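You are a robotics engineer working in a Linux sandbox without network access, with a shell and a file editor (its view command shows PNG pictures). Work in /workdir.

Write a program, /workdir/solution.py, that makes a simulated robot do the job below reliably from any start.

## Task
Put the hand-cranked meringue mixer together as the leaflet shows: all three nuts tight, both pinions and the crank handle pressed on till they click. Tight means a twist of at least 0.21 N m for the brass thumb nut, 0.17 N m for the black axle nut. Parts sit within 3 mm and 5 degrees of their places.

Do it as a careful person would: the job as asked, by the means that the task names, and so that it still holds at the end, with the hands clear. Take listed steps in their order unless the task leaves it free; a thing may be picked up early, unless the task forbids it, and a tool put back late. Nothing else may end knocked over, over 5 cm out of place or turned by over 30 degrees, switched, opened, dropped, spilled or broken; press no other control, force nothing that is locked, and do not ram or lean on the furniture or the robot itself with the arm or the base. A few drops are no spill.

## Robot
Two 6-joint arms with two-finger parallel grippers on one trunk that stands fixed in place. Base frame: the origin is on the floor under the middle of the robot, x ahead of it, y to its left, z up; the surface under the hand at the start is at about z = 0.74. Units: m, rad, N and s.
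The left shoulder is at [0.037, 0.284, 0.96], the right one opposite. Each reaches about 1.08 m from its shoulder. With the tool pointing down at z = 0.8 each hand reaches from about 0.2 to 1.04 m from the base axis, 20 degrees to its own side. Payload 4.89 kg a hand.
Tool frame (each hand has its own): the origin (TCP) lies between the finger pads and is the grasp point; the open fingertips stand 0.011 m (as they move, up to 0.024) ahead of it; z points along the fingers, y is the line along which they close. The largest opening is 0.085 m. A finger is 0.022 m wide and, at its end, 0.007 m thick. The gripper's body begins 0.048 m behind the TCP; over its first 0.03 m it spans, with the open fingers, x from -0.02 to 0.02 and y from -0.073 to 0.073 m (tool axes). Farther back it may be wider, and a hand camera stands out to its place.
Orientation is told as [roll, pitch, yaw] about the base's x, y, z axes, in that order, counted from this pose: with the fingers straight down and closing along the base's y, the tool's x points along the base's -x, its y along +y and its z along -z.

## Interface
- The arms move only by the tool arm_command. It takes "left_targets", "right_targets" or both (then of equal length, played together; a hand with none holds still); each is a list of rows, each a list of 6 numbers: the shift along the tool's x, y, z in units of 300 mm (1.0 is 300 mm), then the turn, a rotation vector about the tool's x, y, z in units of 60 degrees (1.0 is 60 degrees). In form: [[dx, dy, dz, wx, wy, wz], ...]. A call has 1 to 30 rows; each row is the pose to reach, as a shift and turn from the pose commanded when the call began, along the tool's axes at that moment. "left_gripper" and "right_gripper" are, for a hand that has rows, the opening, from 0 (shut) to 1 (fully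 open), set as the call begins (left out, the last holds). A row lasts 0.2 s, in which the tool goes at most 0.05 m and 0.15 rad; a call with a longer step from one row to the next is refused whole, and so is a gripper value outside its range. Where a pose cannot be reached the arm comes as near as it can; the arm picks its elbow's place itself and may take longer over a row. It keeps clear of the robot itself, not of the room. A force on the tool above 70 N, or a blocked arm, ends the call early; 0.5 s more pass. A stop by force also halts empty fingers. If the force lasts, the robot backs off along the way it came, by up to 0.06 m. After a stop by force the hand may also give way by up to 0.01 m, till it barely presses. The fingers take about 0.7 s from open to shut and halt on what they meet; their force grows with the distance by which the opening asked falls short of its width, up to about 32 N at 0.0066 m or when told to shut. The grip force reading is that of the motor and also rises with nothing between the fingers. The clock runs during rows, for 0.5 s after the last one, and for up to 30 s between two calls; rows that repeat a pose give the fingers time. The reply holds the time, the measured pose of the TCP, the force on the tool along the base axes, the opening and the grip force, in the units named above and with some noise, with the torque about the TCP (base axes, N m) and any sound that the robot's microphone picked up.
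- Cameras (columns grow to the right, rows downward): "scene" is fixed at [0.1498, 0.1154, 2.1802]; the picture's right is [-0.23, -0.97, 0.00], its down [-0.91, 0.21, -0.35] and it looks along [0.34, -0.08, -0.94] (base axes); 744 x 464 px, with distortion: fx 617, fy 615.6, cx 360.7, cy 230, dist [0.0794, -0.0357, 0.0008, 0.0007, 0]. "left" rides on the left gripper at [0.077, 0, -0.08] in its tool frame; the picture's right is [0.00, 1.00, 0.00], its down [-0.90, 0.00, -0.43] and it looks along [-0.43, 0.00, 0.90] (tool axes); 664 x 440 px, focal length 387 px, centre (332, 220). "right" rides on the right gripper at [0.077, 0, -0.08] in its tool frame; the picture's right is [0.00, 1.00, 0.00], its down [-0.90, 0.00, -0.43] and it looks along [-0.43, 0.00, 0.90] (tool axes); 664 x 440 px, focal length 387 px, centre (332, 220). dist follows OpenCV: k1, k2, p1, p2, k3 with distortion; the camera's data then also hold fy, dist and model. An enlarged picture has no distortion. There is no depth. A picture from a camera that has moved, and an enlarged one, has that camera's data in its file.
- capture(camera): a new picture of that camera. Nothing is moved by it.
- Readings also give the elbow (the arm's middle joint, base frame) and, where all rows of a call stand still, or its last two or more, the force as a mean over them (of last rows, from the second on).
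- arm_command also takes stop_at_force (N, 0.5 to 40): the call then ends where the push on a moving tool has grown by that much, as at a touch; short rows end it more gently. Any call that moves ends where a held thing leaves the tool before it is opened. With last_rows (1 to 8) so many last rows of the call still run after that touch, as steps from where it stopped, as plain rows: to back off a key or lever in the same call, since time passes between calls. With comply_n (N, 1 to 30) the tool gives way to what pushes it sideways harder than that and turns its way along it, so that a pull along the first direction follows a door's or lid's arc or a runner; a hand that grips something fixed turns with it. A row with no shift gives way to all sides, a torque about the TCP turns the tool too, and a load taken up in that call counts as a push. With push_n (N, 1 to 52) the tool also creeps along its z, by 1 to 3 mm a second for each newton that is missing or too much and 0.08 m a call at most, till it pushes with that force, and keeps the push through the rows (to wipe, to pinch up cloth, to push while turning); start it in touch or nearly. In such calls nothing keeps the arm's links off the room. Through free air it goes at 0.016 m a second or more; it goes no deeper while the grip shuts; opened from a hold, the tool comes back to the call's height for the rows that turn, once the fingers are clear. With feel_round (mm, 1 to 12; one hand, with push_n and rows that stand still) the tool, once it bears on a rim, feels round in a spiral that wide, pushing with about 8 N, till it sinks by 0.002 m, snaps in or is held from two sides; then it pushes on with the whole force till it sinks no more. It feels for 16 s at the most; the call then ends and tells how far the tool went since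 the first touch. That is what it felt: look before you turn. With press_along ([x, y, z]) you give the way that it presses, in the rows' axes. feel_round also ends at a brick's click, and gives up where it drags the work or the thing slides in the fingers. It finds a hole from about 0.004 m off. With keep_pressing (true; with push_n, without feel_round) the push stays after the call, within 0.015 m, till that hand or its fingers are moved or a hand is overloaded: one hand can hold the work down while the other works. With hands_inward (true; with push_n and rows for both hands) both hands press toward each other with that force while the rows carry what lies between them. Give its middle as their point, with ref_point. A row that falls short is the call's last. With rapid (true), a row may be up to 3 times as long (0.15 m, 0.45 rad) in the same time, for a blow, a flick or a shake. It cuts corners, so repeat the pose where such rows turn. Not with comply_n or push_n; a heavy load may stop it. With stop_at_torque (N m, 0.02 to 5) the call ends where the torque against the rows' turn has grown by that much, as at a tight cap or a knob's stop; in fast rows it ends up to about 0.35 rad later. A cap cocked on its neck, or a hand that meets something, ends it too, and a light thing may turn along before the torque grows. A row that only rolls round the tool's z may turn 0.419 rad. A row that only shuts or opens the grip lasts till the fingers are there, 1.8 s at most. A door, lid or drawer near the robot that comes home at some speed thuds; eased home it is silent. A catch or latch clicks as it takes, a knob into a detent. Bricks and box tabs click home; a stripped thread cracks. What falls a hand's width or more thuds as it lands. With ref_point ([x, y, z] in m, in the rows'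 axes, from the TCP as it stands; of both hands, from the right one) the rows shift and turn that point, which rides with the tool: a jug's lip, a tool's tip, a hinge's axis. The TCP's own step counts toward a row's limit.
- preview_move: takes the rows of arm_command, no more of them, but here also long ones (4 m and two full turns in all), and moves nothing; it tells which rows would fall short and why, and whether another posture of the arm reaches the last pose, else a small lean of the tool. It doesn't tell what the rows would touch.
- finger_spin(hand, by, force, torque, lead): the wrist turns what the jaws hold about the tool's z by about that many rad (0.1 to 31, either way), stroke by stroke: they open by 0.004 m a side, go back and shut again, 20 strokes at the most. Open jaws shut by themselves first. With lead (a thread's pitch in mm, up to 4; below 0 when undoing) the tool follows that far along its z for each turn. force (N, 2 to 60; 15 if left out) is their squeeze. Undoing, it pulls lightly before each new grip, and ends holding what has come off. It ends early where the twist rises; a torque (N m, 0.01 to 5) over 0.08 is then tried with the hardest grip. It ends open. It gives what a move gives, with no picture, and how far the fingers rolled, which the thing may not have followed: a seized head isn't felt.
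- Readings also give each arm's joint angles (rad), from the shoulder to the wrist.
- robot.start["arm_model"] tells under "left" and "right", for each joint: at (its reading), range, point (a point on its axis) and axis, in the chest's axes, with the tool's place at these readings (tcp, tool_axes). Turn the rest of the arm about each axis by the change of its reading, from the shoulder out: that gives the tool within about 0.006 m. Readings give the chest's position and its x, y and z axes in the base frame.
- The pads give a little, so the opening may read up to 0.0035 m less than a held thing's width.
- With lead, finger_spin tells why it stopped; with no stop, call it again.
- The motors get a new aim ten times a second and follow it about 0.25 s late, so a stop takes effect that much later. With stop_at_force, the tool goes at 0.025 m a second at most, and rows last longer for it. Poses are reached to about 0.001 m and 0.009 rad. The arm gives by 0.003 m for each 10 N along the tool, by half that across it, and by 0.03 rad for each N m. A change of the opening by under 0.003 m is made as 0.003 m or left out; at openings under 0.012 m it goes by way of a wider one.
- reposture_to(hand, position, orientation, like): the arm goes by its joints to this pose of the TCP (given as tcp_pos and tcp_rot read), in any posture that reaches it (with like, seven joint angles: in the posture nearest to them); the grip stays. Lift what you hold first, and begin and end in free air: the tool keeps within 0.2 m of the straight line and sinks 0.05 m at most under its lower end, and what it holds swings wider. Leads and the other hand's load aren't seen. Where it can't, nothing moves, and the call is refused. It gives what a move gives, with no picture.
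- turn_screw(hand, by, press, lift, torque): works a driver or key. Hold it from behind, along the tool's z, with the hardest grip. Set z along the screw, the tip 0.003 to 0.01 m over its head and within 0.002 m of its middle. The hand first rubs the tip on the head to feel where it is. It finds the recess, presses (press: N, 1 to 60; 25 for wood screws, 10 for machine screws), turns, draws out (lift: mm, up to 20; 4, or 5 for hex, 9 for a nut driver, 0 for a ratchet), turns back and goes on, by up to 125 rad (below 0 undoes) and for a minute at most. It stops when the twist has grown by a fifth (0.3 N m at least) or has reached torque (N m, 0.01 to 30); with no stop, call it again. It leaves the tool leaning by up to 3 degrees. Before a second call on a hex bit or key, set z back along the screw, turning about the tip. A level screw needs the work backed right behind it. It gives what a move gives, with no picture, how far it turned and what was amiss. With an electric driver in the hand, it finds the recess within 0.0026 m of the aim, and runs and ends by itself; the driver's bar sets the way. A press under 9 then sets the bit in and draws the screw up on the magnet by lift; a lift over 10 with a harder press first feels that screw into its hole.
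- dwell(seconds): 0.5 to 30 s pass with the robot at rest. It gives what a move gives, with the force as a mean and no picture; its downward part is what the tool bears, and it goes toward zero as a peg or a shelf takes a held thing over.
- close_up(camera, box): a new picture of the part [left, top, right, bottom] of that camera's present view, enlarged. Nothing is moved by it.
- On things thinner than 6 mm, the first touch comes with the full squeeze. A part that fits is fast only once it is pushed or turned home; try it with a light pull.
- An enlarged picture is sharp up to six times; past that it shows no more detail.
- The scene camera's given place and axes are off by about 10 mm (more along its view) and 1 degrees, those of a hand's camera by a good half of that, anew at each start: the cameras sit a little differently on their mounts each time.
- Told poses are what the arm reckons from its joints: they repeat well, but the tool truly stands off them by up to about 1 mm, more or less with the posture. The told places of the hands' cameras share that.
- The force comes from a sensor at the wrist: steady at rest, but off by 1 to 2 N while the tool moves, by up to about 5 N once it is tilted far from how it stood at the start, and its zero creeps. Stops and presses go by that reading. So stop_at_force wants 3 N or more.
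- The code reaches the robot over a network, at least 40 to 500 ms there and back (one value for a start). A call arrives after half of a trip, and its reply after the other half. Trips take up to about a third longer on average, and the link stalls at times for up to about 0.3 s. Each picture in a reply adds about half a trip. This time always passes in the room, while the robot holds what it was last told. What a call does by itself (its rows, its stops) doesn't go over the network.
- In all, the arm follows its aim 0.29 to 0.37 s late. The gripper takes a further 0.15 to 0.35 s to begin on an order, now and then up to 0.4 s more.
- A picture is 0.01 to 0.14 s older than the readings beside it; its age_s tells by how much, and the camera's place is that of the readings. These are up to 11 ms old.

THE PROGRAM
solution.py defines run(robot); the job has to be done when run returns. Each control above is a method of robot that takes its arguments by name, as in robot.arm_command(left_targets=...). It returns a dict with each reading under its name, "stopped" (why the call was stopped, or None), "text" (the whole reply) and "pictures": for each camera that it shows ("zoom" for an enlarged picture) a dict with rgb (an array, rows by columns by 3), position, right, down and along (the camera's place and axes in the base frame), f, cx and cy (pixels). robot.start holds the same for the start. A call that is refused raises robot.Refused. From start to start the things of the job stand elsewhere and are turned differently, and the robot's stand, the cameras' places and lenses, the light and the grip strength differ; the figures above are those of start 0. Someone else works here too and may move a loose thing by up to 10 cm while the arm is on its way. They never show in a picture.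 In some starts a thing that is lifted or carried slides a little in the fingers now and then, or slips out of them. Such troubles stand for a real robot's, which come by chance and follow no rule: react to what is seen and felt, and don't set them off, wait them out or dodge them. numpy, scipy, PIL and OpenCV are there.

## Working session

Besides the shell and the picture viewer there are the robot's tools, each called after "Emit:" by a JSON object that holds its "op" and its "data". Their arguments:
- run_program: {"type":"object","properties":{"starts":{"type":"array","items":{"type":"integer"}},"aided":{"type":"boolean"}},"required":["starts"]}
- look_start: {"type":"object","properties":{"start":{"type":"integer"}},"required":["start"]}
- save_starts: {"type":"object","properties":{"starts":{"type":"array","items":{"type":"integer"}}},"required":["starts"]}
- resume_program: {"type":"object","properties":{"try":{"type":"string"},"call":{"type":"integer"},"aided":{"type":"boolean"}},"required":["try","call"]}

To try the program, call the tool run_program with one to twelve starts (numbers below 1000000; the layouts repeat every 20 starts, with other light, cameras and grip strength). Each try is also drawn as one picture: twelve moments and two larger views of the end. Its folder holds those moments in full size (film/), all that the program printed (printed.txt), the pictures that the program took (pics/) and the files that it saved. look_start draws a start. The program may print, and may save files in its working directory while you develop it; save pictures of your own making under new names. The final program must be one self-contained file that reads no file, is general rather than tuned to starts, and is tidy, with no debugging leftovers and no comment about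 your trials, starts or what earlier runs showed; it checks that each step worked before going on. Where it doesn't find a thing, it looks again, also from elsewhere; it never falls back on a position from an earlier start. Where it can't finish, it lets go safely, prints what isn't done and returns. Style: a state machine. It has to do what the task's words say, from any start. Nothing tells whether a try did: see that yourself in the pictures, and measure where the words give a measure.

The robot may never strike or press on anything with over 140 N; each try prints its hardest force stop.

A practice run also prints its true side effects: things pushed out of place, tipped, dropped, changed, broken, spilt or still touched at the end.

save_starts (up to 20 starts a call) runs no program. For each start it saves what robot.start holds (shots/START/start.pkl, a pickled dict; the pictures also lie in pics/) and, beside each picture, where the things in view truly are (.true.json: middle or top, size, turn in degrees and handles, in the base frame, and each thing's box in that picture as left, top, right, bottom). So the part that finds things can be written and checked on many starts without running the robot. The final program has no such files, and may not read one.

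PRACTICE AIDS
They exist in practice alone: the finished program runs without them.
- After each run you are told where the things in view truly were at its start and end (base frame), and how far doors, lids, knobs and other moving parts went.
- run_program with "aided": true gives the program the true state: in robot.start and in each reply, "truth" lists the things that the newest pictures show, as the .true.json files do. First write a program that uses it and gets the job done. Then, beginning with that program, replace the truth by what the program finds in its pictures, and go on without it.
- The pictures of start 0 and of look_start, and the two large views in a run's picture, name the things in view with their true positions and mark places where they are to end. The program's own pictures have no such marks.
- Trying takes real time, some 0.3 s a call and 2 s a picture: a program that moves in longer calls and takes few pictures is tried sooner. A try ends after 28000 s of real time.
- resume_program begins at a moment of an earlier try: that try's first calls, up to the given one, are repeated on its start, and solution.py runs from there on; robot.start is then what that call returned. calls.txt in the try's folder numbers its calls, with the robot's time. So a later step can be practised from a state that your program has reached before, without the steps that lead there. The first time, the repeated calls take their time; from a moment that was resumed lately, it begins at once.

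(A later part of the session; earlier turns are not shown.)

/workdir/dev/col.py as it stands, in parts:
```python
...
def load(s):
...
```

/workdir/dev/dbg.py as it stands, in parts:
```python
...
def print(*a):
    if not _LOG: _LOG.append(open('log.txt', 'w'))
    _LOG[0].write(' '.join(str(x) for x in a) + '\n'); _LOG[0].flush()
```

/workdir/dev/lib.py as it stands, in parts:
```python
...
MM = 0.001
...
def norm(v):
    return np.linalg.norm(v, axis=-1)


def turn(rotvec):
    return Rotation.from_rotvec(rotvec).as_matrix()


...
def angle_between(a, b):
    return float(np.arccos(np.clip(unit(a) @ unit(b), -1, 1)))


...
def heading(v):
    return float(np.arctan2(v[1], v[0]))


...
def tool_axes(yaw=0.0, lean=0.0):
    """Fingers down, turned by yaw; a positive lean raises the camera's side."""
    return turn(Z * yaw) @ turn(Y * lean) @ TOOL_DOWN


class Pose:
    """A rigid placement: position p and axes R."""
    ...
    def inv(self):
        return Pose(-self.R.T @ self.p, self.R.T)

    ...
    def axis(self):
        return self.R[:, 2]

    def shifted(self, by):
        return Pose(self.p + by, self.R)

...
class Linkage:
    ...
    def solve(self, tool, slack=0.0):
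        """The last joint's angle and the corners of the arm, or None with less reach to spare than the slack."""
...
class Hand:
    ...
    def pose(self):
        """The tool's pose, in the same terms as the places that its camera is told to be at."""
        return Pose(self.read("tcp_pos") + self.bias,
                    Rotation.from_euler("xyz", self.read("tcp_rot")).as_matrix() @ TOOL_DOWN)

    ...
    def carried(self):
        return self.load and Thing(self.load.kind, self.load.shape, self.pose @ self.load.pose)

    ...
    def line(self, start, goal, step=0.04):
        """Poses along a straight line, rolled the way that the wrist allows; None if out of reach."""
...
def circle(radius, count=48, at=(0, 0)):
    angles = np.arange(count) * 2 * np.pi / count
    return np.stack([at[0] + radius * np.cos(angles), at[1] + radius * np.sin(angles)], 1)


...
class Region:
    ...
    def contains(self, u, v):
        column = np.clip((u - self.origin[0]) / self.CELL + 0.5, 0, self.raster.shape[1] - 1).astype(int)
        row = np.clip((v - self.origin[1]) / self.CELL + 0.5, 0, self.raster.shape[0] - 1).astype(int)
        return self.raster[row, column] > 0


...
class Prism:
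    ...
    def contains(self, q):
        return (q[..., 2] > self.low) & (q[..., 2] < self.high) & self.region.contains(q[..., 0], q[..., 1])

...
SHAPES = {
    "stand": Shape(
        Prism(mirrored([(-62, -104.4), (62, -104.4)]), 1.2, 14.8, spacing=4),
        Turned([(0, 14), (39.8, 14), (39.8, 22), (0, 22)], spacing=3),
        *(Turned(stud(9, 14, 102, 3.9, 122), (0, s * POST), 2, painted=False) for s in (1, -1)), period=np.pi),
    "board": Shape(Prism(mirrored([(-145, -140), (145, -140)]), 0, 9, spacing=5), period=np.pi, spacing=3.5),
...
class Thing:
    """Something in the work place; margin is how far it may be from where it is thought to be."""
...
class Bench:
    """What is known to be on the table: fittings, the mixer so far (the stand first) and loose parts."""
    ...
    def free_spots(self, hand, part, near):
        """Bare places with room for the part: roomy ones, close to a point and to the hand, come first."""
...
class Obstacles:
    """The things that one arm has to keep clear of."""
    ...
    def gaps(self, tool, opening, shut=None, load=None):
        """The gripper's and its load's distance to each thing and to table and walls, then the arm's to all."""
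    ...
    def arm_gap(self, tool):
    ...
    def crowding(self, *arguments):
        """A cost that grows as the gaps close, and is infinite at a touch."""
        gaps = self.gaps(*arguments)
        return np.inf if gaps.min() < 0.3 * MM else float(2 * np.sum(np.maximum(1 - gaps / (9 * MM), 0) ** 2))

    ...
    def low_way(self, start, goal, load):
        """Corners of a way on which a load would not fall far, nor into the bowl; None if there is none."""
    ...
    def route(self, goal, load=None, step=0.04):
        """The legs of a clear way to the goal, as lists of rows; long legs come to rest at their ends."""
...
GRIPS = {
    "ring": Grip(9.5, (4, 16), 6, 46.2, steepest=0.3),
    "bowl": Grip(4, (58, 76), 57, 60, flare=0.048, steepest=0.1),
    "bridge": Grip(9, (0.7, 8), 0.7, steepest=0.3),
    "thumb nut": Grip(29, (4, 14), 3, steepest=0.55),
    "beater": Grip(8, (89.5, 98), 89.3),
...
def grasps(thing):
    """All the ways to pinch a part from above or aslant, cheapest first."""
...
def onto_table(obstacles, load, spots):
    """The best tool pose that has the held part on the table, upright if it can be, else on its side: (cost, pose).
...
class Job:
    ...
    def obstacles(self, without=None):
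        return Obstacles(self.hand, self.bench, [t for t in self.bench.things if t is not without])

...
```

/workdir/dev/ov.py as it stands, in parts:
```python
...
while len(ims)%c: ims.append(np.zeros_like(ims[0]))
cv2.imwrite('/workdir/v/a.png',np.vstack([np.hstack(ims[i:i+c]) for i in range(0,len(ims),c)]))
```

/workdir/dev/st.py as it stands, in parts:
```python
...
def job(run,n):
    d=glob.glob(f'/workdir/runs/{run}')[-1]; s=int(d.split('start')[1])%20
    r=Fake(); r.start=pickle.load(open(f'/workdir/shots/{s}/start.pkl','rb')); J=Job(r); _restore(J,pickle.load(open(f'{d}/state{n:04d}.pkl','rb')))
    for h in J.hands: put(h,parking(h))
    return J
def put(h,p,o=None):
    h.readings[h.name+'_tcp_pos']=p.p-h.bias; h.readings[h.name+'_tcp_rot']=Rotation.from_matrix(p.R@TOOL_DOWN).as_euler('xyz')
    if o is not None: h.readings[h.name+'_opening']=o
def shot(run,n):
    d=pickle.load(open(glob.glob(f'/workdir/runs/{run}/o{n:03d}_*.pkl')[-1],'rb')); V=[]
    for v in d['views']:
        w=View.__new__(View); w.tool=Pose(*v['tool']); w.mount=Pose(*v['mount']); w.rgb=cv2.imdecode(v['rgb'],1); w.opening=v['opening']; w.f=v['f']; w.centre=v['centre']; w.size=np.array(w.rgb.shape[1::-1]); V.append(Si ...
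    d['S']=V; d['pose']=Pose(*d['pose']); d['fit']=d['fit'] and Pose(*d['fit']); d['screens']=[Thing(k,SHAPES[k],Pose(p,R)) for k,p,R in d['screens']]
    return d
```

```bash
cd /workdir && grep -h -A14 "TIGHTEN thumb nut (3)" runs/019_start51/log.txt | cut -c1-230 | head -24; echo; awk '/PICK bowl/{f=1} /FIND bridge/{f=0} f' runs/019_start48/log.txt | cut -c1-200 | head -50; echo; grep -B8 -A8 "no clear way" runs/019_start59/log.txt | cut -c1-200 | head -24
```

```text
[355s #147] TIGHTEN thumb nut (3) right
    #151 arm_command {'stop_at_force': 5} p=[567.1, -96.6, 884.1] F=[-0.2, 0.2, 1.0] o=0.0395  
    #152 finger_spin {} p=[566.9, -96.1, 881.2] F=[-0.4, -0.4, 0.4] o=0.0437  ['fingers rolled: 17.977', 'strokes: 7']
    #153 arm_command {'stop_at_force': 5} p=[566.9, -96.1, 881.2] F=[-0.4, -0.6, 0.4] o=0.0437  
    #154 finger_spin {} p=[565.8, -97.1, 878.2] F=[-0.3, 0.1, -0.1] o=0.0437  ['fingers rolled: 15.708', 'strokes: 6']
    #155 arm_command {'stop_at_force': 5} p=[567.0, -95.7, 878.0] F=[0.2, 0.2, -0.4] o=0.0437  
    #156 finger_spin {} p=[566.7, -96.2, 877.6] F=[-0.4, 0.5, 0.3] o=0.0432 the twist at the wrist rose to the torque asked for ['fingers rolled: 4.416', 'strokes: 4']
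    o034_ref_stand s=0.67 c=0.69 n=102 d=[-1.2, -0.2, 0.0] r=[-0.0, 0.0, 0.3]
    o035_ref_thumbnut s=0.93 c=0.82 n=178 d=[-0.0, -0.1, 1.7] r=[0.0, 0.0, 27.2]
  !! Trouble the thumb nut is not tight
[535s #159] RECOVER thumb nut (3) right
Trying again: the thumb nut is not tight.
[539s #160] TIGHTEN thumb nut (3) right
    #164 arm_command {'stop_at_force': 5} p=[566.6, -97.2, 877.7] F=[0.1, 0.1, 0.0] o=0.04  
    #165 finger_spin {} p=[566.5, -96.0, 877.8] F=[0.5, -0.1, -0.3] o=0.0432 the twist at the wrist rose to the torque asked for ['fingers rolled: 0.14', 'strokes: 2']
    o036_ref_stand s=0.82 c=0.88 n=68 d=[0.5, 0.4, 0.0] r=[-0.0, -0.0, 0.2]
    o037_ref_thumbnut s=0.89 c=0.80 n=181 d=[-0.5, 0.1, 1.1] r=[-0.5, -0.5, 27.3]
[564s #168] ADVANCE thumb nut (3) right
[564s #168] FIND thumb nut (4) right
    o038_find_washer s=0.89 c=0.72 n=284 at=[644.3, -266.2, 759.1] tilt=179 d=[-0.7, -0.2, 1.8]
    o040_find_thumbnut s=0.82 c=0.90 n=402 at=[662.4, -220.2, 755.4] tilt=1 d=[-1.1, 0.2, 2.5]
    grasp right pitch=0 lean=1 yaw=15 h=[9.0, 6.0] o=0.043000000000000003 cpu=5
[576s #175] PICK thumb nut (4) right
    o042_ref_thumbnut s=0.88 c=0.86 n=200 d=[-0.8, -0.0, 1.0] r=[0.1, 0.5, 0.1]

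[174s #69] PICK bowl (1) left
    o010_ref_bowl s=0.79 c=0.77 n=360 d=[-0.2, -0.0, 0.0] r=[-0.3, 0.1, 0.0]
    #74 arm_command {'stop_at_force': 5} p=[468.5, 275.0, 830.7] F=[-0.5, 0.0, 0.5] o=0.0179  
    o011_hand_bowl s=0.77 c=0.73 n=232 d=[0.3, -1.4, 0.1] r=[0.6, 0.4, -0.0] heart=[0.4, 57.0, 47.3] pitch=-0.3 o=0.0047
[192s #77] CARRY bowl (1) left
    o012_hand_bowl s=0.73 c=0.66 n=230 d=[0.3, -1.4, 0.1] r=[0.9, 0.4, -0.0] heart=[0.4, 56.9, 47.3] pitch=-0.3 o=0.0047
    o013_ref_stand s=0.82 c=0.82 n=231 d=[-0.0, -0.0, 0.1] r=[-0.0, 0.0, 0.7]
[203s #81] SEAT bowl (1) left
    #84 arm_command {'stop_at_force': 4} p=[584.8, -79.5, 843.8] F=[0.1, 0.3, -1.7] o=0.0047 stopped in row 6 (left hand): the force on the tool changed by as much  load=[-0.5, 0.2, 2.8]
    #85 arm_command {'stop_at_force': 7} p=[584.8, -79.7, 843.7] F=[0.2, 0.5, -1.8] o=0.0047 stopped in row 3 (left hand): the force on the tool changed by as much  load=[-0.6, 0.1, 2.9]
    o014_hand_bowl s=0.74 c=0.61 n=228 d=[0.4, -1.4, -0.3] r=[0.7, 0.5, -0.1] heart=[0.5, 57.0, 46.9] pitch=-0.4 o=0.0047
    #87 arm_command {'push_n': 9, 'feel_round': 3} p=[584.3, -80.5, 843.7] F=[4.0, -0.5, 6.6] o=0.0047   load=[-2.4, -1.5, 3.1]
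       ['the left tool went since the first touch: [-0.0014, 0.0001, -0.0001]']
    #88 arm_command {'stop_at_force': 6} p=[584.1, -80.3, 843.9] F=[2.5, 0.5, -1.8] o=0.0047 stopped in row 3 (left hand): the force on the tool changed by as much  load=[-2.5, -1.0, 3.4]
    #89 arm_command {'stop_at_force': 9} p=[583.4, -79.7, 844.1] F=[0.4, 0.6, -1.5] o=0.0047 stopped in row 4 (left hand): the force on the tool changed by as much  load=[-2.7, -0.6, 3.4]
    #90 arm_command {'push_n': 9, 'feel_round': 5} p=[588.9, -83.2, 842.2] F=[-0.2, 4.3, 5.9] o=0.0047   load=[1.1, -3.5, 2.4]
       ['the left tool went since the first touch: [0.0048, -0.0028, -0.0015]']
    #91 arm_command {'stop_at_force': 6} p=[588.3, -83.6, 842.1] F=[-1.1, 3.0, -1.1] o=0.0047 stopped in row 3 (left hand): the force on the tool changed by as much  load=[0.4, -3.6, 2.5]
  !! Trouble the bowl sticks 3 mm above its seat
[251s #91] RECOVER bowl (1) left
Trying again: the bowl sticks 3 mm above its seat.
[254s #92] CARRY bowl (1) left
    o015_hand_bowl s=0.73 c=0.53 n=222 d=[-0.2, -1.1, -0.5] r=[0.8, -0.3, 0.0] heart=[-0.1, 57.3, 46.7] pitch=0.4 o=0.0047
    o016_ref_stand s=0.55 c=0.73 n=165 d=[-0.7, -0.3, 0.1] r=[-0.0, 0.0, -0.3]
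[260s #95] SEAT bowl (1) left
    #98 arm_command {'stop_at_force': 4} p=[538.6, -81.0, 842.6] F=[-0.4, -0.2, -1.1] o=0.0047 stopped in row 7 (left hand): the force on the tool changed by as much  load=[0.0, -0.1, 2.5]
    #99 arm_command {'stop_at_force': 7} p=[538.8, -81.7, 842.4] F=[-0.2, -0.1, -0.9] o=0.0047 stopped in row 3 (left hand): the force on the tool changed by as much  load=[0.2, -1.0, 2.2]
[271s #101] CHECK bowl (1) left
[271s #101] FIND bowl (1) left
    o017_find_bowl s=0.77 c=0.76 n=823 at=[561.9, -27.1, 800.9] tilt=0 d=[0.5, -1.9, 1.8]
[278s #106] ADVANCE bowl (1) left

[890s #281] FIND pinion (8) right
    o070_find_pinion s=0.94 c=0.81 n=551 at=[618.0, -114.1, 754.1] tilt=180 d=[0.4, 0.1, -3.4]
    grasp right pitch=9 lean=9 yaw=-30 h=[11.0, 5.5] o=0.037 cpu=38
[899s #286] PICK pinion (8) right
    o072_ref_pinion s=0.95 c=0.67 n=279 d=[-0.2, -0.2, 0.9] r=[-0.3, -0.0, -0.1]
    #292 arm_command {'stop_at_force': 5} p=[620.1, -116.0, 776.2] F=[0.3, -0.5, 1.2] o=0.0374  
    o073_hand_pinion s=0.94 c=0.70 n=203 d=[-0.0, 0.1, -0.7] r=[0.2, -0.4, -0.2] heart=[-0.6, 0.0, 21.6] pitch=9.0 o=0.0226
[946s #295] CARRY pinion (8) right
  !! Trouble no clear way for the right hand to [0.612 0.007 0.911]
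[946s #295] RECOVER pinion (8) right
Trying again: no clear way for the right hand to [0.612 0.007 0.911].
[951s #296] CARRY pinion (8) right
    o074_hand_pinion s=0.95 c=0.78 n=203 d=[0.0, 0.1, -0.8] r=[0.1, -0.4, -0.3] heart=[-0.6, 0.0, 21.5] pitch=9.0 o=0.0226
    o075_ref_beater s=0.94 c=0.86 n=98 d=[-0.3, -0.0, -0.0] r=[-0.0, 0.0, 0.0]
[957s #300] SEAT pinion (8) right
    #303 arm_command {'stop_at_force': 4} p=[611.7, 6.8, 888.4] F=[0.4, -0.1, 1.3] o=0.0226 stopped in row 7 (right hand): the force on the tool changed by as muc  load=[0.3, -0.2, -0.5]
[966s #305] CHECK pinion (8) right
    o076_ref_pinion s=0.96 c=0.74 n=266 d=[0.4, -0.2, -0.5] r=[-0.0, 0.2, -0.0]
[966s #306] PRESS pinion (8) right
```

```bash
cd /workdir
cat > dev/a.py <<'E'
from st import *
J=job('019_start76',549); B=J.bench; hand=J.hand=J.hands[1]
d=shot('019_start76',125); part=J.part=B.loose[0]; part.pose=d['fit']; part.margin=.0008
d=shot('019_start76',128); tool=d['S'][0].view.tool; put(hand,tool,.0229)
hand.load=Thing('handle',part.shape,tool.inv@d['fit']); B.loose.remove(part)
O=J.obstacles(); spots=B.free_spots(hand,hand.load,hand.carried.heart); print(np.round(spots,3))
c,g=onto_table(O,hand.load,spots); print(c,g.p,np.degrees(angle_between(g.axis,-Z)),np.degrees(heading(np.cross(g.R[:,1],Z))),(g@hand.load.pose).axis)
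g=g.shifted(Z*.025)
print('start',tool.p,np.degrees(heading(np.cross(tool.R[:,1],Z))),hand.linkage.solve(tool)[0],hand.linkage.solve(g)[0])
print(hand.line(tool,Pose(tool.p,g.R)) is None, hand.line(Pose(g.p,tool.R),g) is None)
w=O.low_way(tool,g,hand.load); print(w and [p.p.round(3).tolist() for p in w])
if w:
  for a,b in zip([tool]+w,w+[g]):
    rows=hand.line(a,b,.022); print(None if rows is None else np.min([O.gaps(r,.0229,None,hand.load) for r in rows],0).round(3))
legs=O.route(g,hand.load,.022); print([l[-1].p.round(3).tolist() for l in legs])
E
cd dev && python3 a.py; cd ..; grep -h "!!" runs/01[3459]_*/log.txt | sed 's/[0-9.\[\]-]\+//g' | cut -c1-70 | sort | uniq -c | sort -rn | head -40
```

```text
[[ 0.628 -0.35   0.749]
 [ 0.74  -0.46   0.74 ]
 [ 0.588 -0.27   0.749]
 [ 0.66  -0.48   0.74 ]
 [ 0.708 -0.35   0.749]
 [ 0.628 -0.21   0.749]]
3.0 [ 0.6472 -0.3495  0.799 ] 71.81894875456814 2.57115418335614e-17 [ 0. -0.  1.]
start [ 0.8879 -0.3914  0.8016] -147.1161227569808 2.491561457292656 -0.015679441754140377
True False
[[0.888, -0.391, 0.819], [0.867, -0.371, 0.819], [0.847, -0.361, 0.819], [0.827, -0.361, 0.819], [0.807, -0.361, 0.819], [0.787, -0.361, 0.819], [0.767, -0.361, 0.819], [0.747, -0.361, 0.819], [0.727, -0.361, 0.819], [0.707, -0.361, 0.819], [0.687, -0.361, 0.819], [0.667, -0.358, 0.824], [0.647, -0.349, 0.824]]
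[0.02  0.02  0.02  0.019 0.019 0.02  0.02  0.02  0.02  0.02  0.02  0.02  0.02  0.02  0.02  0.02  0.02  0.02  0.02  0.02  0.018]
[0.02  0.02  0.02  0.019 0.019 0.02  0.02  0.02  0.02  0.02  0.02  0.02  0.02  0.02  0.02  0.02  0.02  0.02  0.02  0.02  0.018]
[0.02  0.02  0.02  0.019 0.019 0.02  0.02  0.02  0.02  0.02  0.02  0.02  0.02  0.02  0.02  0.02  0.02  0.02  0.02  0.02  0.018]
[0.02  0.02  0.02  0.019 0.019 0.02  0.02  0.02  0.02  0.02  0.02  0.02  0.02  0.02  0.02  0.02  0.02  0.02  0.02  0.02  0.019]
[0.02  0.02  0.02  0.019 0.019 0.02  0.02  0.02  0.02  0.02  0.02  0.02  0.02  0.02  0.02  0.02  0.02  0.02  0.02  0.02  0.02 ]
[ 0.02   0.02   0.02   0.019  0.019  0.02   0.02   0.02   0.02   0.02   0.02   0.02   0.02   0.02   0.02   0.02   0.02   0.02   0.02   0.02  -1.   ]
[ 0.02   0.02   0.02   0.019  0.019  0.02   0.02   0.02   0.02   0.02   0.02   0.02   0.02   0.02   0.02   0.02   0.02   0.02   0.02   0.02  -1.   ]
[ 0.02   0.02   0.02   0.019  0.019  0.02   0.02   0.02   0.02   0.02   0.02   0.02   0.02   0.02   0.02   0.02   0.02   0.02   0.02   0.02  -1.   ]
[ 0.02   0.02   0.02   0.019  0.019  0.02   0.02   0.02   0.02   0.02   0.02   0.02   0.02   0.02   0.02   0.02   0.02   0.02   0.02   0.02  -1.   ]
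[ 0.02   0.018  0.02   0.019  0.019  0.02   0.02   0.02   0.02   0.02   0.02   0.02   0.02   0.02   0.02   0.02   0.02   0.02   0.02   0.02  -1.   ]
[0.02  0.016 0.02  0.019 0.019 0.02  0.02  0.02  0.02  0.02  0.02  0.02  0.02  0.02  0.02  0.02  0.02  0.02  0.02  0.02  0.02 ]
[0.02  0.019 0.02  0.019 0.019 0.02  0.02  0.02  0.02  0.02  0.02  0.02  0.02  0.02  0.02  0.02  0.02  0.02  0.02  0.02  0.02 ]
[0.02  0.02  0.02  0.019 0.019 0.02  0.02  0.02  0.02  0.02  0.02  0.02  0.02  0.02  0.02  0.02  0.02  0.02  0.02  0.02  0.02 ]
[0.02  0.02  0.02  0.019 0.019 0.02  0.02  0.02  0.02  0.02  0.02  0.02  0.02  0.02  0.02  0.02  0.02  0.02  0.02  0.02  0.02 ]
[[0.888, -0.391, 0.852], [0.888, -0.391, 0.93], [0.647, -0.349, 0.93], [0.647, -0.349, 0.874], [0.647, -0.349, 0.824]]
     10   !! Trouble the beater has moved
      9   !! Lost the bridge is not where it was
      8   !! Lost there is no room to grasp the handle
      7   !! Trouble the cap nut is not tight
      4   !! Lost the thumb nut slipped out of the fingers
      4   !! Lost the handle slipped out of the fingers
      4   !! Lost the handle is not where it was
      4   !! Lost the gear is not where it was
      3   !! Trouble the handle is not to be seen on its seat
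      3   !! Trouble the handle has been taken up several times to no avail
      3   !! Lost the spacer slipped out of the fingers
      3   !! Lost the pinion is not where it was
      3   !! Lost the gear slipped out of the fingers
      3   !! Lost the cap nut slipped out of the fingers
      3   !! Lost the bridge slipped out of the fingers
      2   !! Trouble the pinion has moved
      2   !! Trouble the handle has not clicked on
      2   !! Trouble the bowl sticks 3 mm above its seat
      2   !! Lost the thumb nut is not where it was
      2   !! Lost the spacer is not where it was
      2   !! Lost the ring slipped out of the fingers
      2   !! Lost the cap nut is not where it was
      1   !! Trouble the thumb nut is not tight
      1   !! Trouble the thumb nut has moved
      1   !! Trouble the spacer has moved
      1   !! Trouble the ring has moved
      1   !! Trouble the handle has moved
      1   !! Trouble the fingers did not shut on the thumb nut as they should
      1   !! Trouble the cap nut sticks 3 mm above its seat
      1   !! Trouble the beater does not line up with its seat
      1   !! Trouble no clear way for the right hand to [0.612 0.007 0.911]
      1   !! Lost there is no room to grasp the beater
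      1   !! Lost the washer slipped out of the fingers
      1   !! Lost the stand is not to be seen
      1   !! Lost the ring is not where it was
      1   !! Lost the right hand was stopped on its way: stopped in row 15 (ri
      1   !! Lost the pinion slipped out of the fingers
      1   !! Lost the beater slipped out of the fingers
      1   !! Lost the beater is not where it was
      1   !! Lost no spacer is to be seen
```

```bash
cd /workdir/dev && cat >> a.py <<'E'
print('limit',hand.linkage.roll_limit, hand.linkage.upper+hand.linkage.fore)
for p in w:
    s=hand.linkage.solve(p); s2=hand.linkage.solve(p,.02)
    print(p.p.round(3),p.axis.round(2),None if s is None else (round(s[0],2),round(norm(np.cross(p.axis,s[1][4])),2),round(norm(s[1][2]-hand.linkage.base),3)),s2 is None)
print([ (p.axis.round(2),round(hand.linkage.solve(p)[0],2)) for p in legs[2]])
E
python3 a.py | tail -16
```

```text
[[0.888, -0.391, 0.852], [0.888, -0.391, 0.93], [0.647, -0.349, 0.93], [0.647, -0.349, 0.874], [0.647, -0.349, 0.824]]
limit 3.05433 0.8169066830451899
[ 0.888 -0.391  0.819] [-0.18 -0.12 -0.98] (np.float64(2.49), np.float64(0.99), np.float64(0.785)) False
[ 0.867 -0.371  0.819] [-0.27 -0.11 -0.96] (np.float64(2.3), np.float64(0.99), np.float64(0.789)) False
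[ 0.847 -0.361  0.819] [-0.35 -0.11 -0.93] (np.float64(2.1), np.float64(0.99), np.float64(0.793)) False
[ 0.827 -0.361  0.819] [-0.44 -0.1  -0.89] (np.float64(1.89), np.float64(0.99), np.float64(0.796)) False
[ 0.807 -0.361  0.819] [-0.51 -0.09 -0.85] (np.float64(1.68), np.float64(0.99), np.float64(0.799)) False
[ 0.787 -0.361  0.819] [-0.59 -0.08 -0.8 ] (np.float64(1.47), np.float64(0.99), np.float64(0.801)) True
[ 0.767 -0.361  0.819] [-0.66 -0.07 -0.75] (np.float64(1.26), np.float64(0.99), np.float64(0.802)) True
[ 0.747 -0.361  0.819] [-0.72 -0.06 -0.69] (np.float64(1.05), np.float64(0.99), np.float64(0.803)) True
[ 0.727 -0.361  0.819] [-0.78 -0.05 -0.62] (np.float64(0.83), np.float64(0.99), np.float64(0.802)) True
[ 0.707 -0.361  0.819] [-0.83 -0.04 -0.55] (np.float64(0.62), np.float64(0.99), np.float64(0.801)) True
[ 0.687 -0.361  0.819] [-0.88 -0.03 -0.47] (np.float64(0.41), np.float64(1.0), np.float64(0.798)) False
[ 0.667 -0.358  0.824] [-0.92 -0.01 -0.39] (np.float64(0.2), np.float64(1.0), np.float64(0.795)) False
[ 0.647 -0.349  0.824] [-0.95 -0.   -0.31] (np.float64(-0.02), np.float64(1.0), np.float64(0.79)) False
[(array([ 0.,  0., -1.]), np.float64(2.31)), (array([ 0.,  0., -1.]), np.float64(2.19)), (array([ 0.,  0., -1.]), np.float64(2.06)), (array([ 0.,  0., -1.]), np.float64(1.93)), (array([ 0.,  0., -1.]), np.float64(1.8)), (array([ 0.,  0., -1.]), np.float64(1.68)), (array([ 0.,  0., -1.]), np.float64(1.55)), (array([ 0.,  0., -1.]), np.float64(1.42)), (array([ 0.,  0., -1.]), np.float64(1.29)), (array([ 0.,  0., -1.]), np.float64(1.17)), (array([ 0.,  0., -1.]), np.float64(1.04)), (array([ 0.,  0., -1.]), np.float64(0.91)), (array([ 0.,  0., -1.]), np.float64(0.79)), (array([ 0.,  0., -1.]), np.float64(0.66)), (array([ 0.,  0., -1.]), np.float64(0.53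)), (array([ 0.,  0., -1.]), np.float64(0.4)), (array([ 0.,  0., -1.]), np.float64(0.28)), (array([ 0.,  0., -1.]), np.float64(0.15)), (array([ 0.,  0., -1.]), np.float64(0.02)), (array([ 0.,  0., -1.]), np.float64(-0.1)), (array([-0., -0., -1.]), np.float64(-0.1))]
```

```bash
cd /workdir/dev && cat > x_mc.py <<'E'
"""where would a dropped part be beyond any grasp?"""
from st import *
import sys
run,n=sys.argv[1],int(sys.argv[2]); N=int(sys.argv[3]); kinds=sys.argv[4].split(',')
J=job(run,n); B=J.bench; rng=np.random.default_rng(1)
fixed=[t for t in B.things if t not in B.loose]; B.loose=[]
cloud=np.concatenate([t.points for t in fixed])
from scipy.spatial import cKDTree
tree=cKDTree(cloud); flat=cKDTree(cloud[:,:2])
def ground(p):
    for t in fixed:
        if t.kind in('board','stand') and t.shape.solids[0].region.contains(*t.pose.inv(np.array([[p[0],p[1],0]]))[:,:2].T)[0]: return t.pose.p[2]+(.009 if t.kind=='board' else .016)
    return B.table
def feasible(part):
    for hand in J.hands[::-1]:
        around=Obstacles(hand,B,fixed); itself=Obstacles(hand,Bench(0.0),[Thing(part.kind,part.shape,part.pose)]); w=GRIPS[part.kind].width*MM
        if hand.linkage.solve(Pose(part.heart,tool_axes())) is None and norm(part.heart-hand.linkage.base)>1.05: continue
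        for g in grasps(part):
            if around.arm_gap(g.tool)<.0003: continue
            if all(o.crowding(g.tool.shifted(-g.tool.axis*b),g.opening,s)<np.inf for o,b,s in((around,0,w),(itself,0,None),(around,.045,None))): return g.cost
    return None
im=np.full((900,1100,3),255,np.uint8)
px=lambda p:(int(550-p[1]*1000*1.0+0),int(1100-p[0]*1000))
for p in cloud[::3]: cv2.circle(im,px(p),1,(int(255-(p[2]-.74)*900)%256,)*3 if p[2]>.752 else (215,235,240),-1)
for kind in kinds:
    lying=kind.endswith('_'); kind=kind.strip('_').replace('.',' '); sh=SHAPES[kind]; bad=tot=0; t0=time.time()
    while tot<N:
        xy=rng.uniform((.33,-.55),(.98,.2)); R=turn(Z*rng.uniform(0,7))@(turn(Y*np.pi/2) if lying else np.eye(3))
        z=ground(xy); pose=Pose([*(xy-(R@sh.heart)[:2]),z-(sh.corners@R.T)[:,2].min()],R); pts=pose(sh.skin)
        if any(abs(ground(q)-z)>.001 for q in pts[::len(pts)//25]): continue
        hi=pts[pts[:,2]>z+.003]; dist=tree.query(hi)[0]; near=cloud[cloud[:,2]>z+.002]
        d=cKDTree(near[np.all(np.abs(near[:,:2]-xy)<.12,1)].reshape(-1,3) if np.any(np.all(np.abs(near[:,:2]-xy)<.12,1)) else np.full((1,3),9.)).query(hi)[0].min()
        if d<.0015 or (d>.008 and rng.random()>.08) or any(t.shape.contains(t.pose.inv(hi)).any() for t in fixed) or norm(xy-B.mixer[0].pose.p[:2])<.05: continue
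        part=Thing(kind,sh,pose,.0008); c=feasible(part); tot+=1; bad+=c is None
        cv2.line(im,px(pose.p),px(pose(Z*sh.height)),(0,0,255) if c is None else (255,0,0) if c>6 else (0,160,0),2); cv2.circle(im,px(pose(Z*sh.height)),4,(0,0,255) if c is None else (255,0,0) if c>6 else (0,160,0),-1)
    print(kind,lying,bad,'of',tot,round(time.time()-t0),'s',flush=True)
cv2.imwrite(sys.argv[5] if len(sys.argv)>5 else '/workdir/v/a.png',im[60:830,280:])
E
(timeout 560 python3 x_mc.py 019_start76 549 50 handle_ /workdir/v/m1.png & timeout 560 python3 x_mc.py 019_start76 489 25 cap.nut_,cap.nut /workdir/v/m2.png; wait) ; python3 -c "
import cv2,numpy as np
cv2.imwrite('/workdir/v/a.png',np.hstack([cv2.imread('/workdir/v/m%d.png'%k) for k in (1,2)]))"
```

```text
handle True 4 of 50 115 s
cap nut True 5 of 25 172 s
cap nut False 0 of 25 84 s
```

View /workdir/v/a.png

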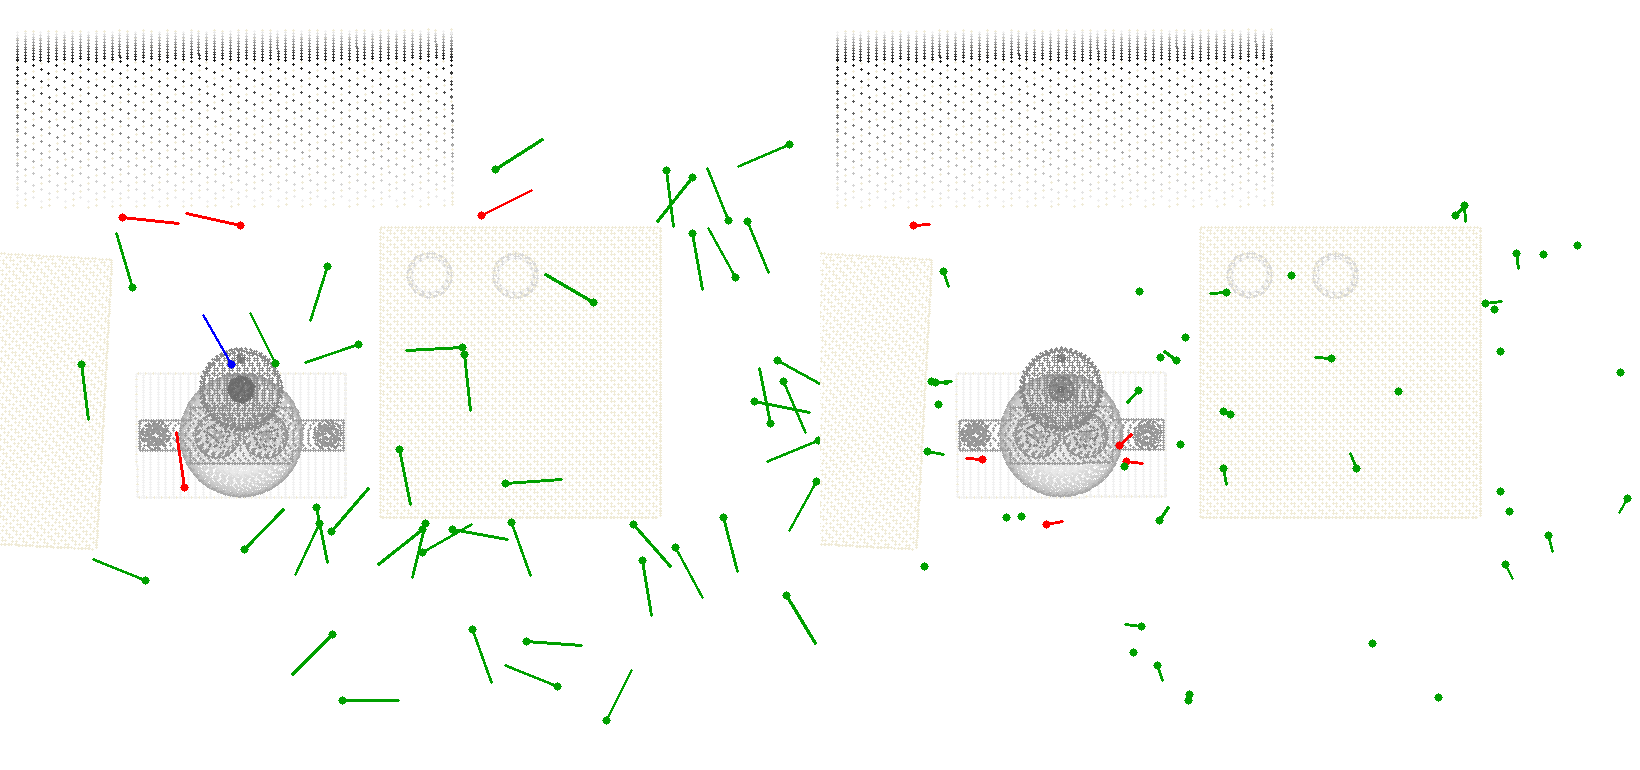

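```bash
cd /workdir && cat dev/t_x.py | cut -c1-220 | head -50; sed -n 598,612p runs/019_start76/calls.txt | cut -c1-150; grep -n "release_opening\|GRIPS\[" dev/s[0-9]_*.py | cut -c1-170
```

```text
def angle_of(J, nut):
    T=J.hand.call('capture',camera=J.hand.name)['truth']; T=T['things'] if isinstance(T,dict) else T
    return [t['yaw'] for t in T if 'nut' in t['name'] and norm(np.array(t['centre'][:2])-nut.pose.p[:2])<0.01]
def measure(J, nut, lead, torques):
    hand=J.hand; opening=release_opening(nut.kind); out=[]
    tool=J.come_down_on(nut, nut.pose.p + Z * (4 * MM + fingertip(opening - 0.011) - fingertip(opening)), opening)
    try: out.append(angle_of(J,nut))
    except Exception: builtins.print(traceback.format_exc()[-300:], str(hand.readings.get('truth'))[:600])
    for tq in torques:
        hand.move(Pose(tool.p,hand.pose.R), step=0.004, stop_at_force=5)
        r=hand.call('finger_spin',hand=hand.name,by=3,force=15,torque=tq,lead=lead)
        print(r['text'])
        try: a=angle_of(J,nut)
        except Exception: a=None
        out.append((tq,(r['stopped'] or '')[-12:],a,[l for l in r['text'].split('\n') if l.startswith(('heard','fingers r'))]))
    builtins.print(nut.kind,*out,sep='\n  ')
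    hand.grip(opening); J.withdraw(nut)
def run(robot):
    RUN,N,S='015_start58',362,18
    robot.start['pictures']={n:robot.capture(camera=n)['pictures'][n] for n in ('left','right')}
    if 'arm_model' not in robot.start: robot.start['arm_model']=pickle.load(open(f'/workdir/shots/{S}/start.pkl','rb'))['arm_model']
    J=Job(robot); _restore(J,pickle.load(open(f'/workdir/runs/{RUN}/state{N:04d}.pkl','rb')))
    drops=[(0.60,-0.25,0.749),(0.70,-0.13,0.74),(0.62,-0.35,0.749),(0.45,-0.25,0.74),(0.48,-0.1,0.74),(0.68,-0.37,0.749)]
    carry=Job.carry
    def dropping(self):
        if self.step.kind=='washer' and drops:
            x,y,z=drops.pop(0); self.travel(Pose([x,y,z+0.045],self.hand.pose.R)); c=self.hand.carried; self.hand.grip(0.05); self.hand.load=None
            self.part=Thing('washer',c.shape,Pose([*c.pose.p[:2],z]),2.5*MM); self.bench.loose.append(self.part); self.hand.shift(Z*0.05); self.attempts=0
            return State.FIND
        return carry(self)
    Job.carry=dropping; Job.survey0=Job.survey
    first=[1]
    def survey(self):
        if first: first.pop(); return State.FIND
        return self.survey0()
    Job.survey=survey
    try:
        J.run()
        builtins.print(f'done {J.done}/14', _TROUBLES)
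        measure(J,J.bench.mixer[4],1.25,(0.21,0.28,0.35,0.42,0.5))
        measure(J,J.bench.mixer[5],1.25,(0.21,0.28,0.35,0.42,0.5))
        measure(J,J.bench.mixer[13],1.0,(0.17,0.24,0.31,0.38,0.45))
    except Exception: builtins.print(traceback.format_exc()[-900:])
598 1754.0 s arm_command
599 1754.1 s capture
600 1757.2 s arm_command
601 1757.4 s capture
602 1760.0 s arm_command
603 1760.2 s capture
604 1763.3 s arm_command
605 1763.5 s capture
606 1770.3 s arm_command
607 1771.4 s arm_command
608 1776.7 s arm_command
609 1776.9 s close_up
610 1780.3 s arm_command
611 1780.5 s close_up
612 1788.9 s arm_command
dev/s7_plan.py:435:    grip, found = GRIPS[thing.kind], []
dev/s7_plan.py:456:def release_opening(kind):
dev/s7_plan.py:457:    return (GRIPS[kind].width + 11) * MM
dev/s7_plan.py:467:                cost += obstacles.crowding(tool.shifted(Z * up), release_opening(kind)) * (0.25 if up else 1)
dev/s7_plan.py:495:    if abs(pitch) > GRIPS[load.kind].steepest or pitch < -0.55:
dev/s7_plan.py:521:    width, onward, best = GRIPS[thing.kind].width * MM, {}, (np.inf, None)
dev/s8_job.py:139:        if hand.load and hand.opening < max(0.4 * GRIPS[hand.load.kind].width - 1, 0.7) * MM:
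dev/s8_job.py:196:        hand.grip(release_opening(part.kind))
dev/s8_job.py:285:        if GRIPS[kind].reversible and part.pose.axis[2] < 0:
dev/s8_job.py:311:        hand, part, grasp, grip = self.hand, self.part, self.grasp, GRIPS[self.part.kind]
dev/s8_job.py:420:        opening = release_opening(step.kind)
dev/s8_job.py:421:        reach_on_shutting = fingertip(GRIPS[step.kind].width * MM) - fingertip(opening)
```

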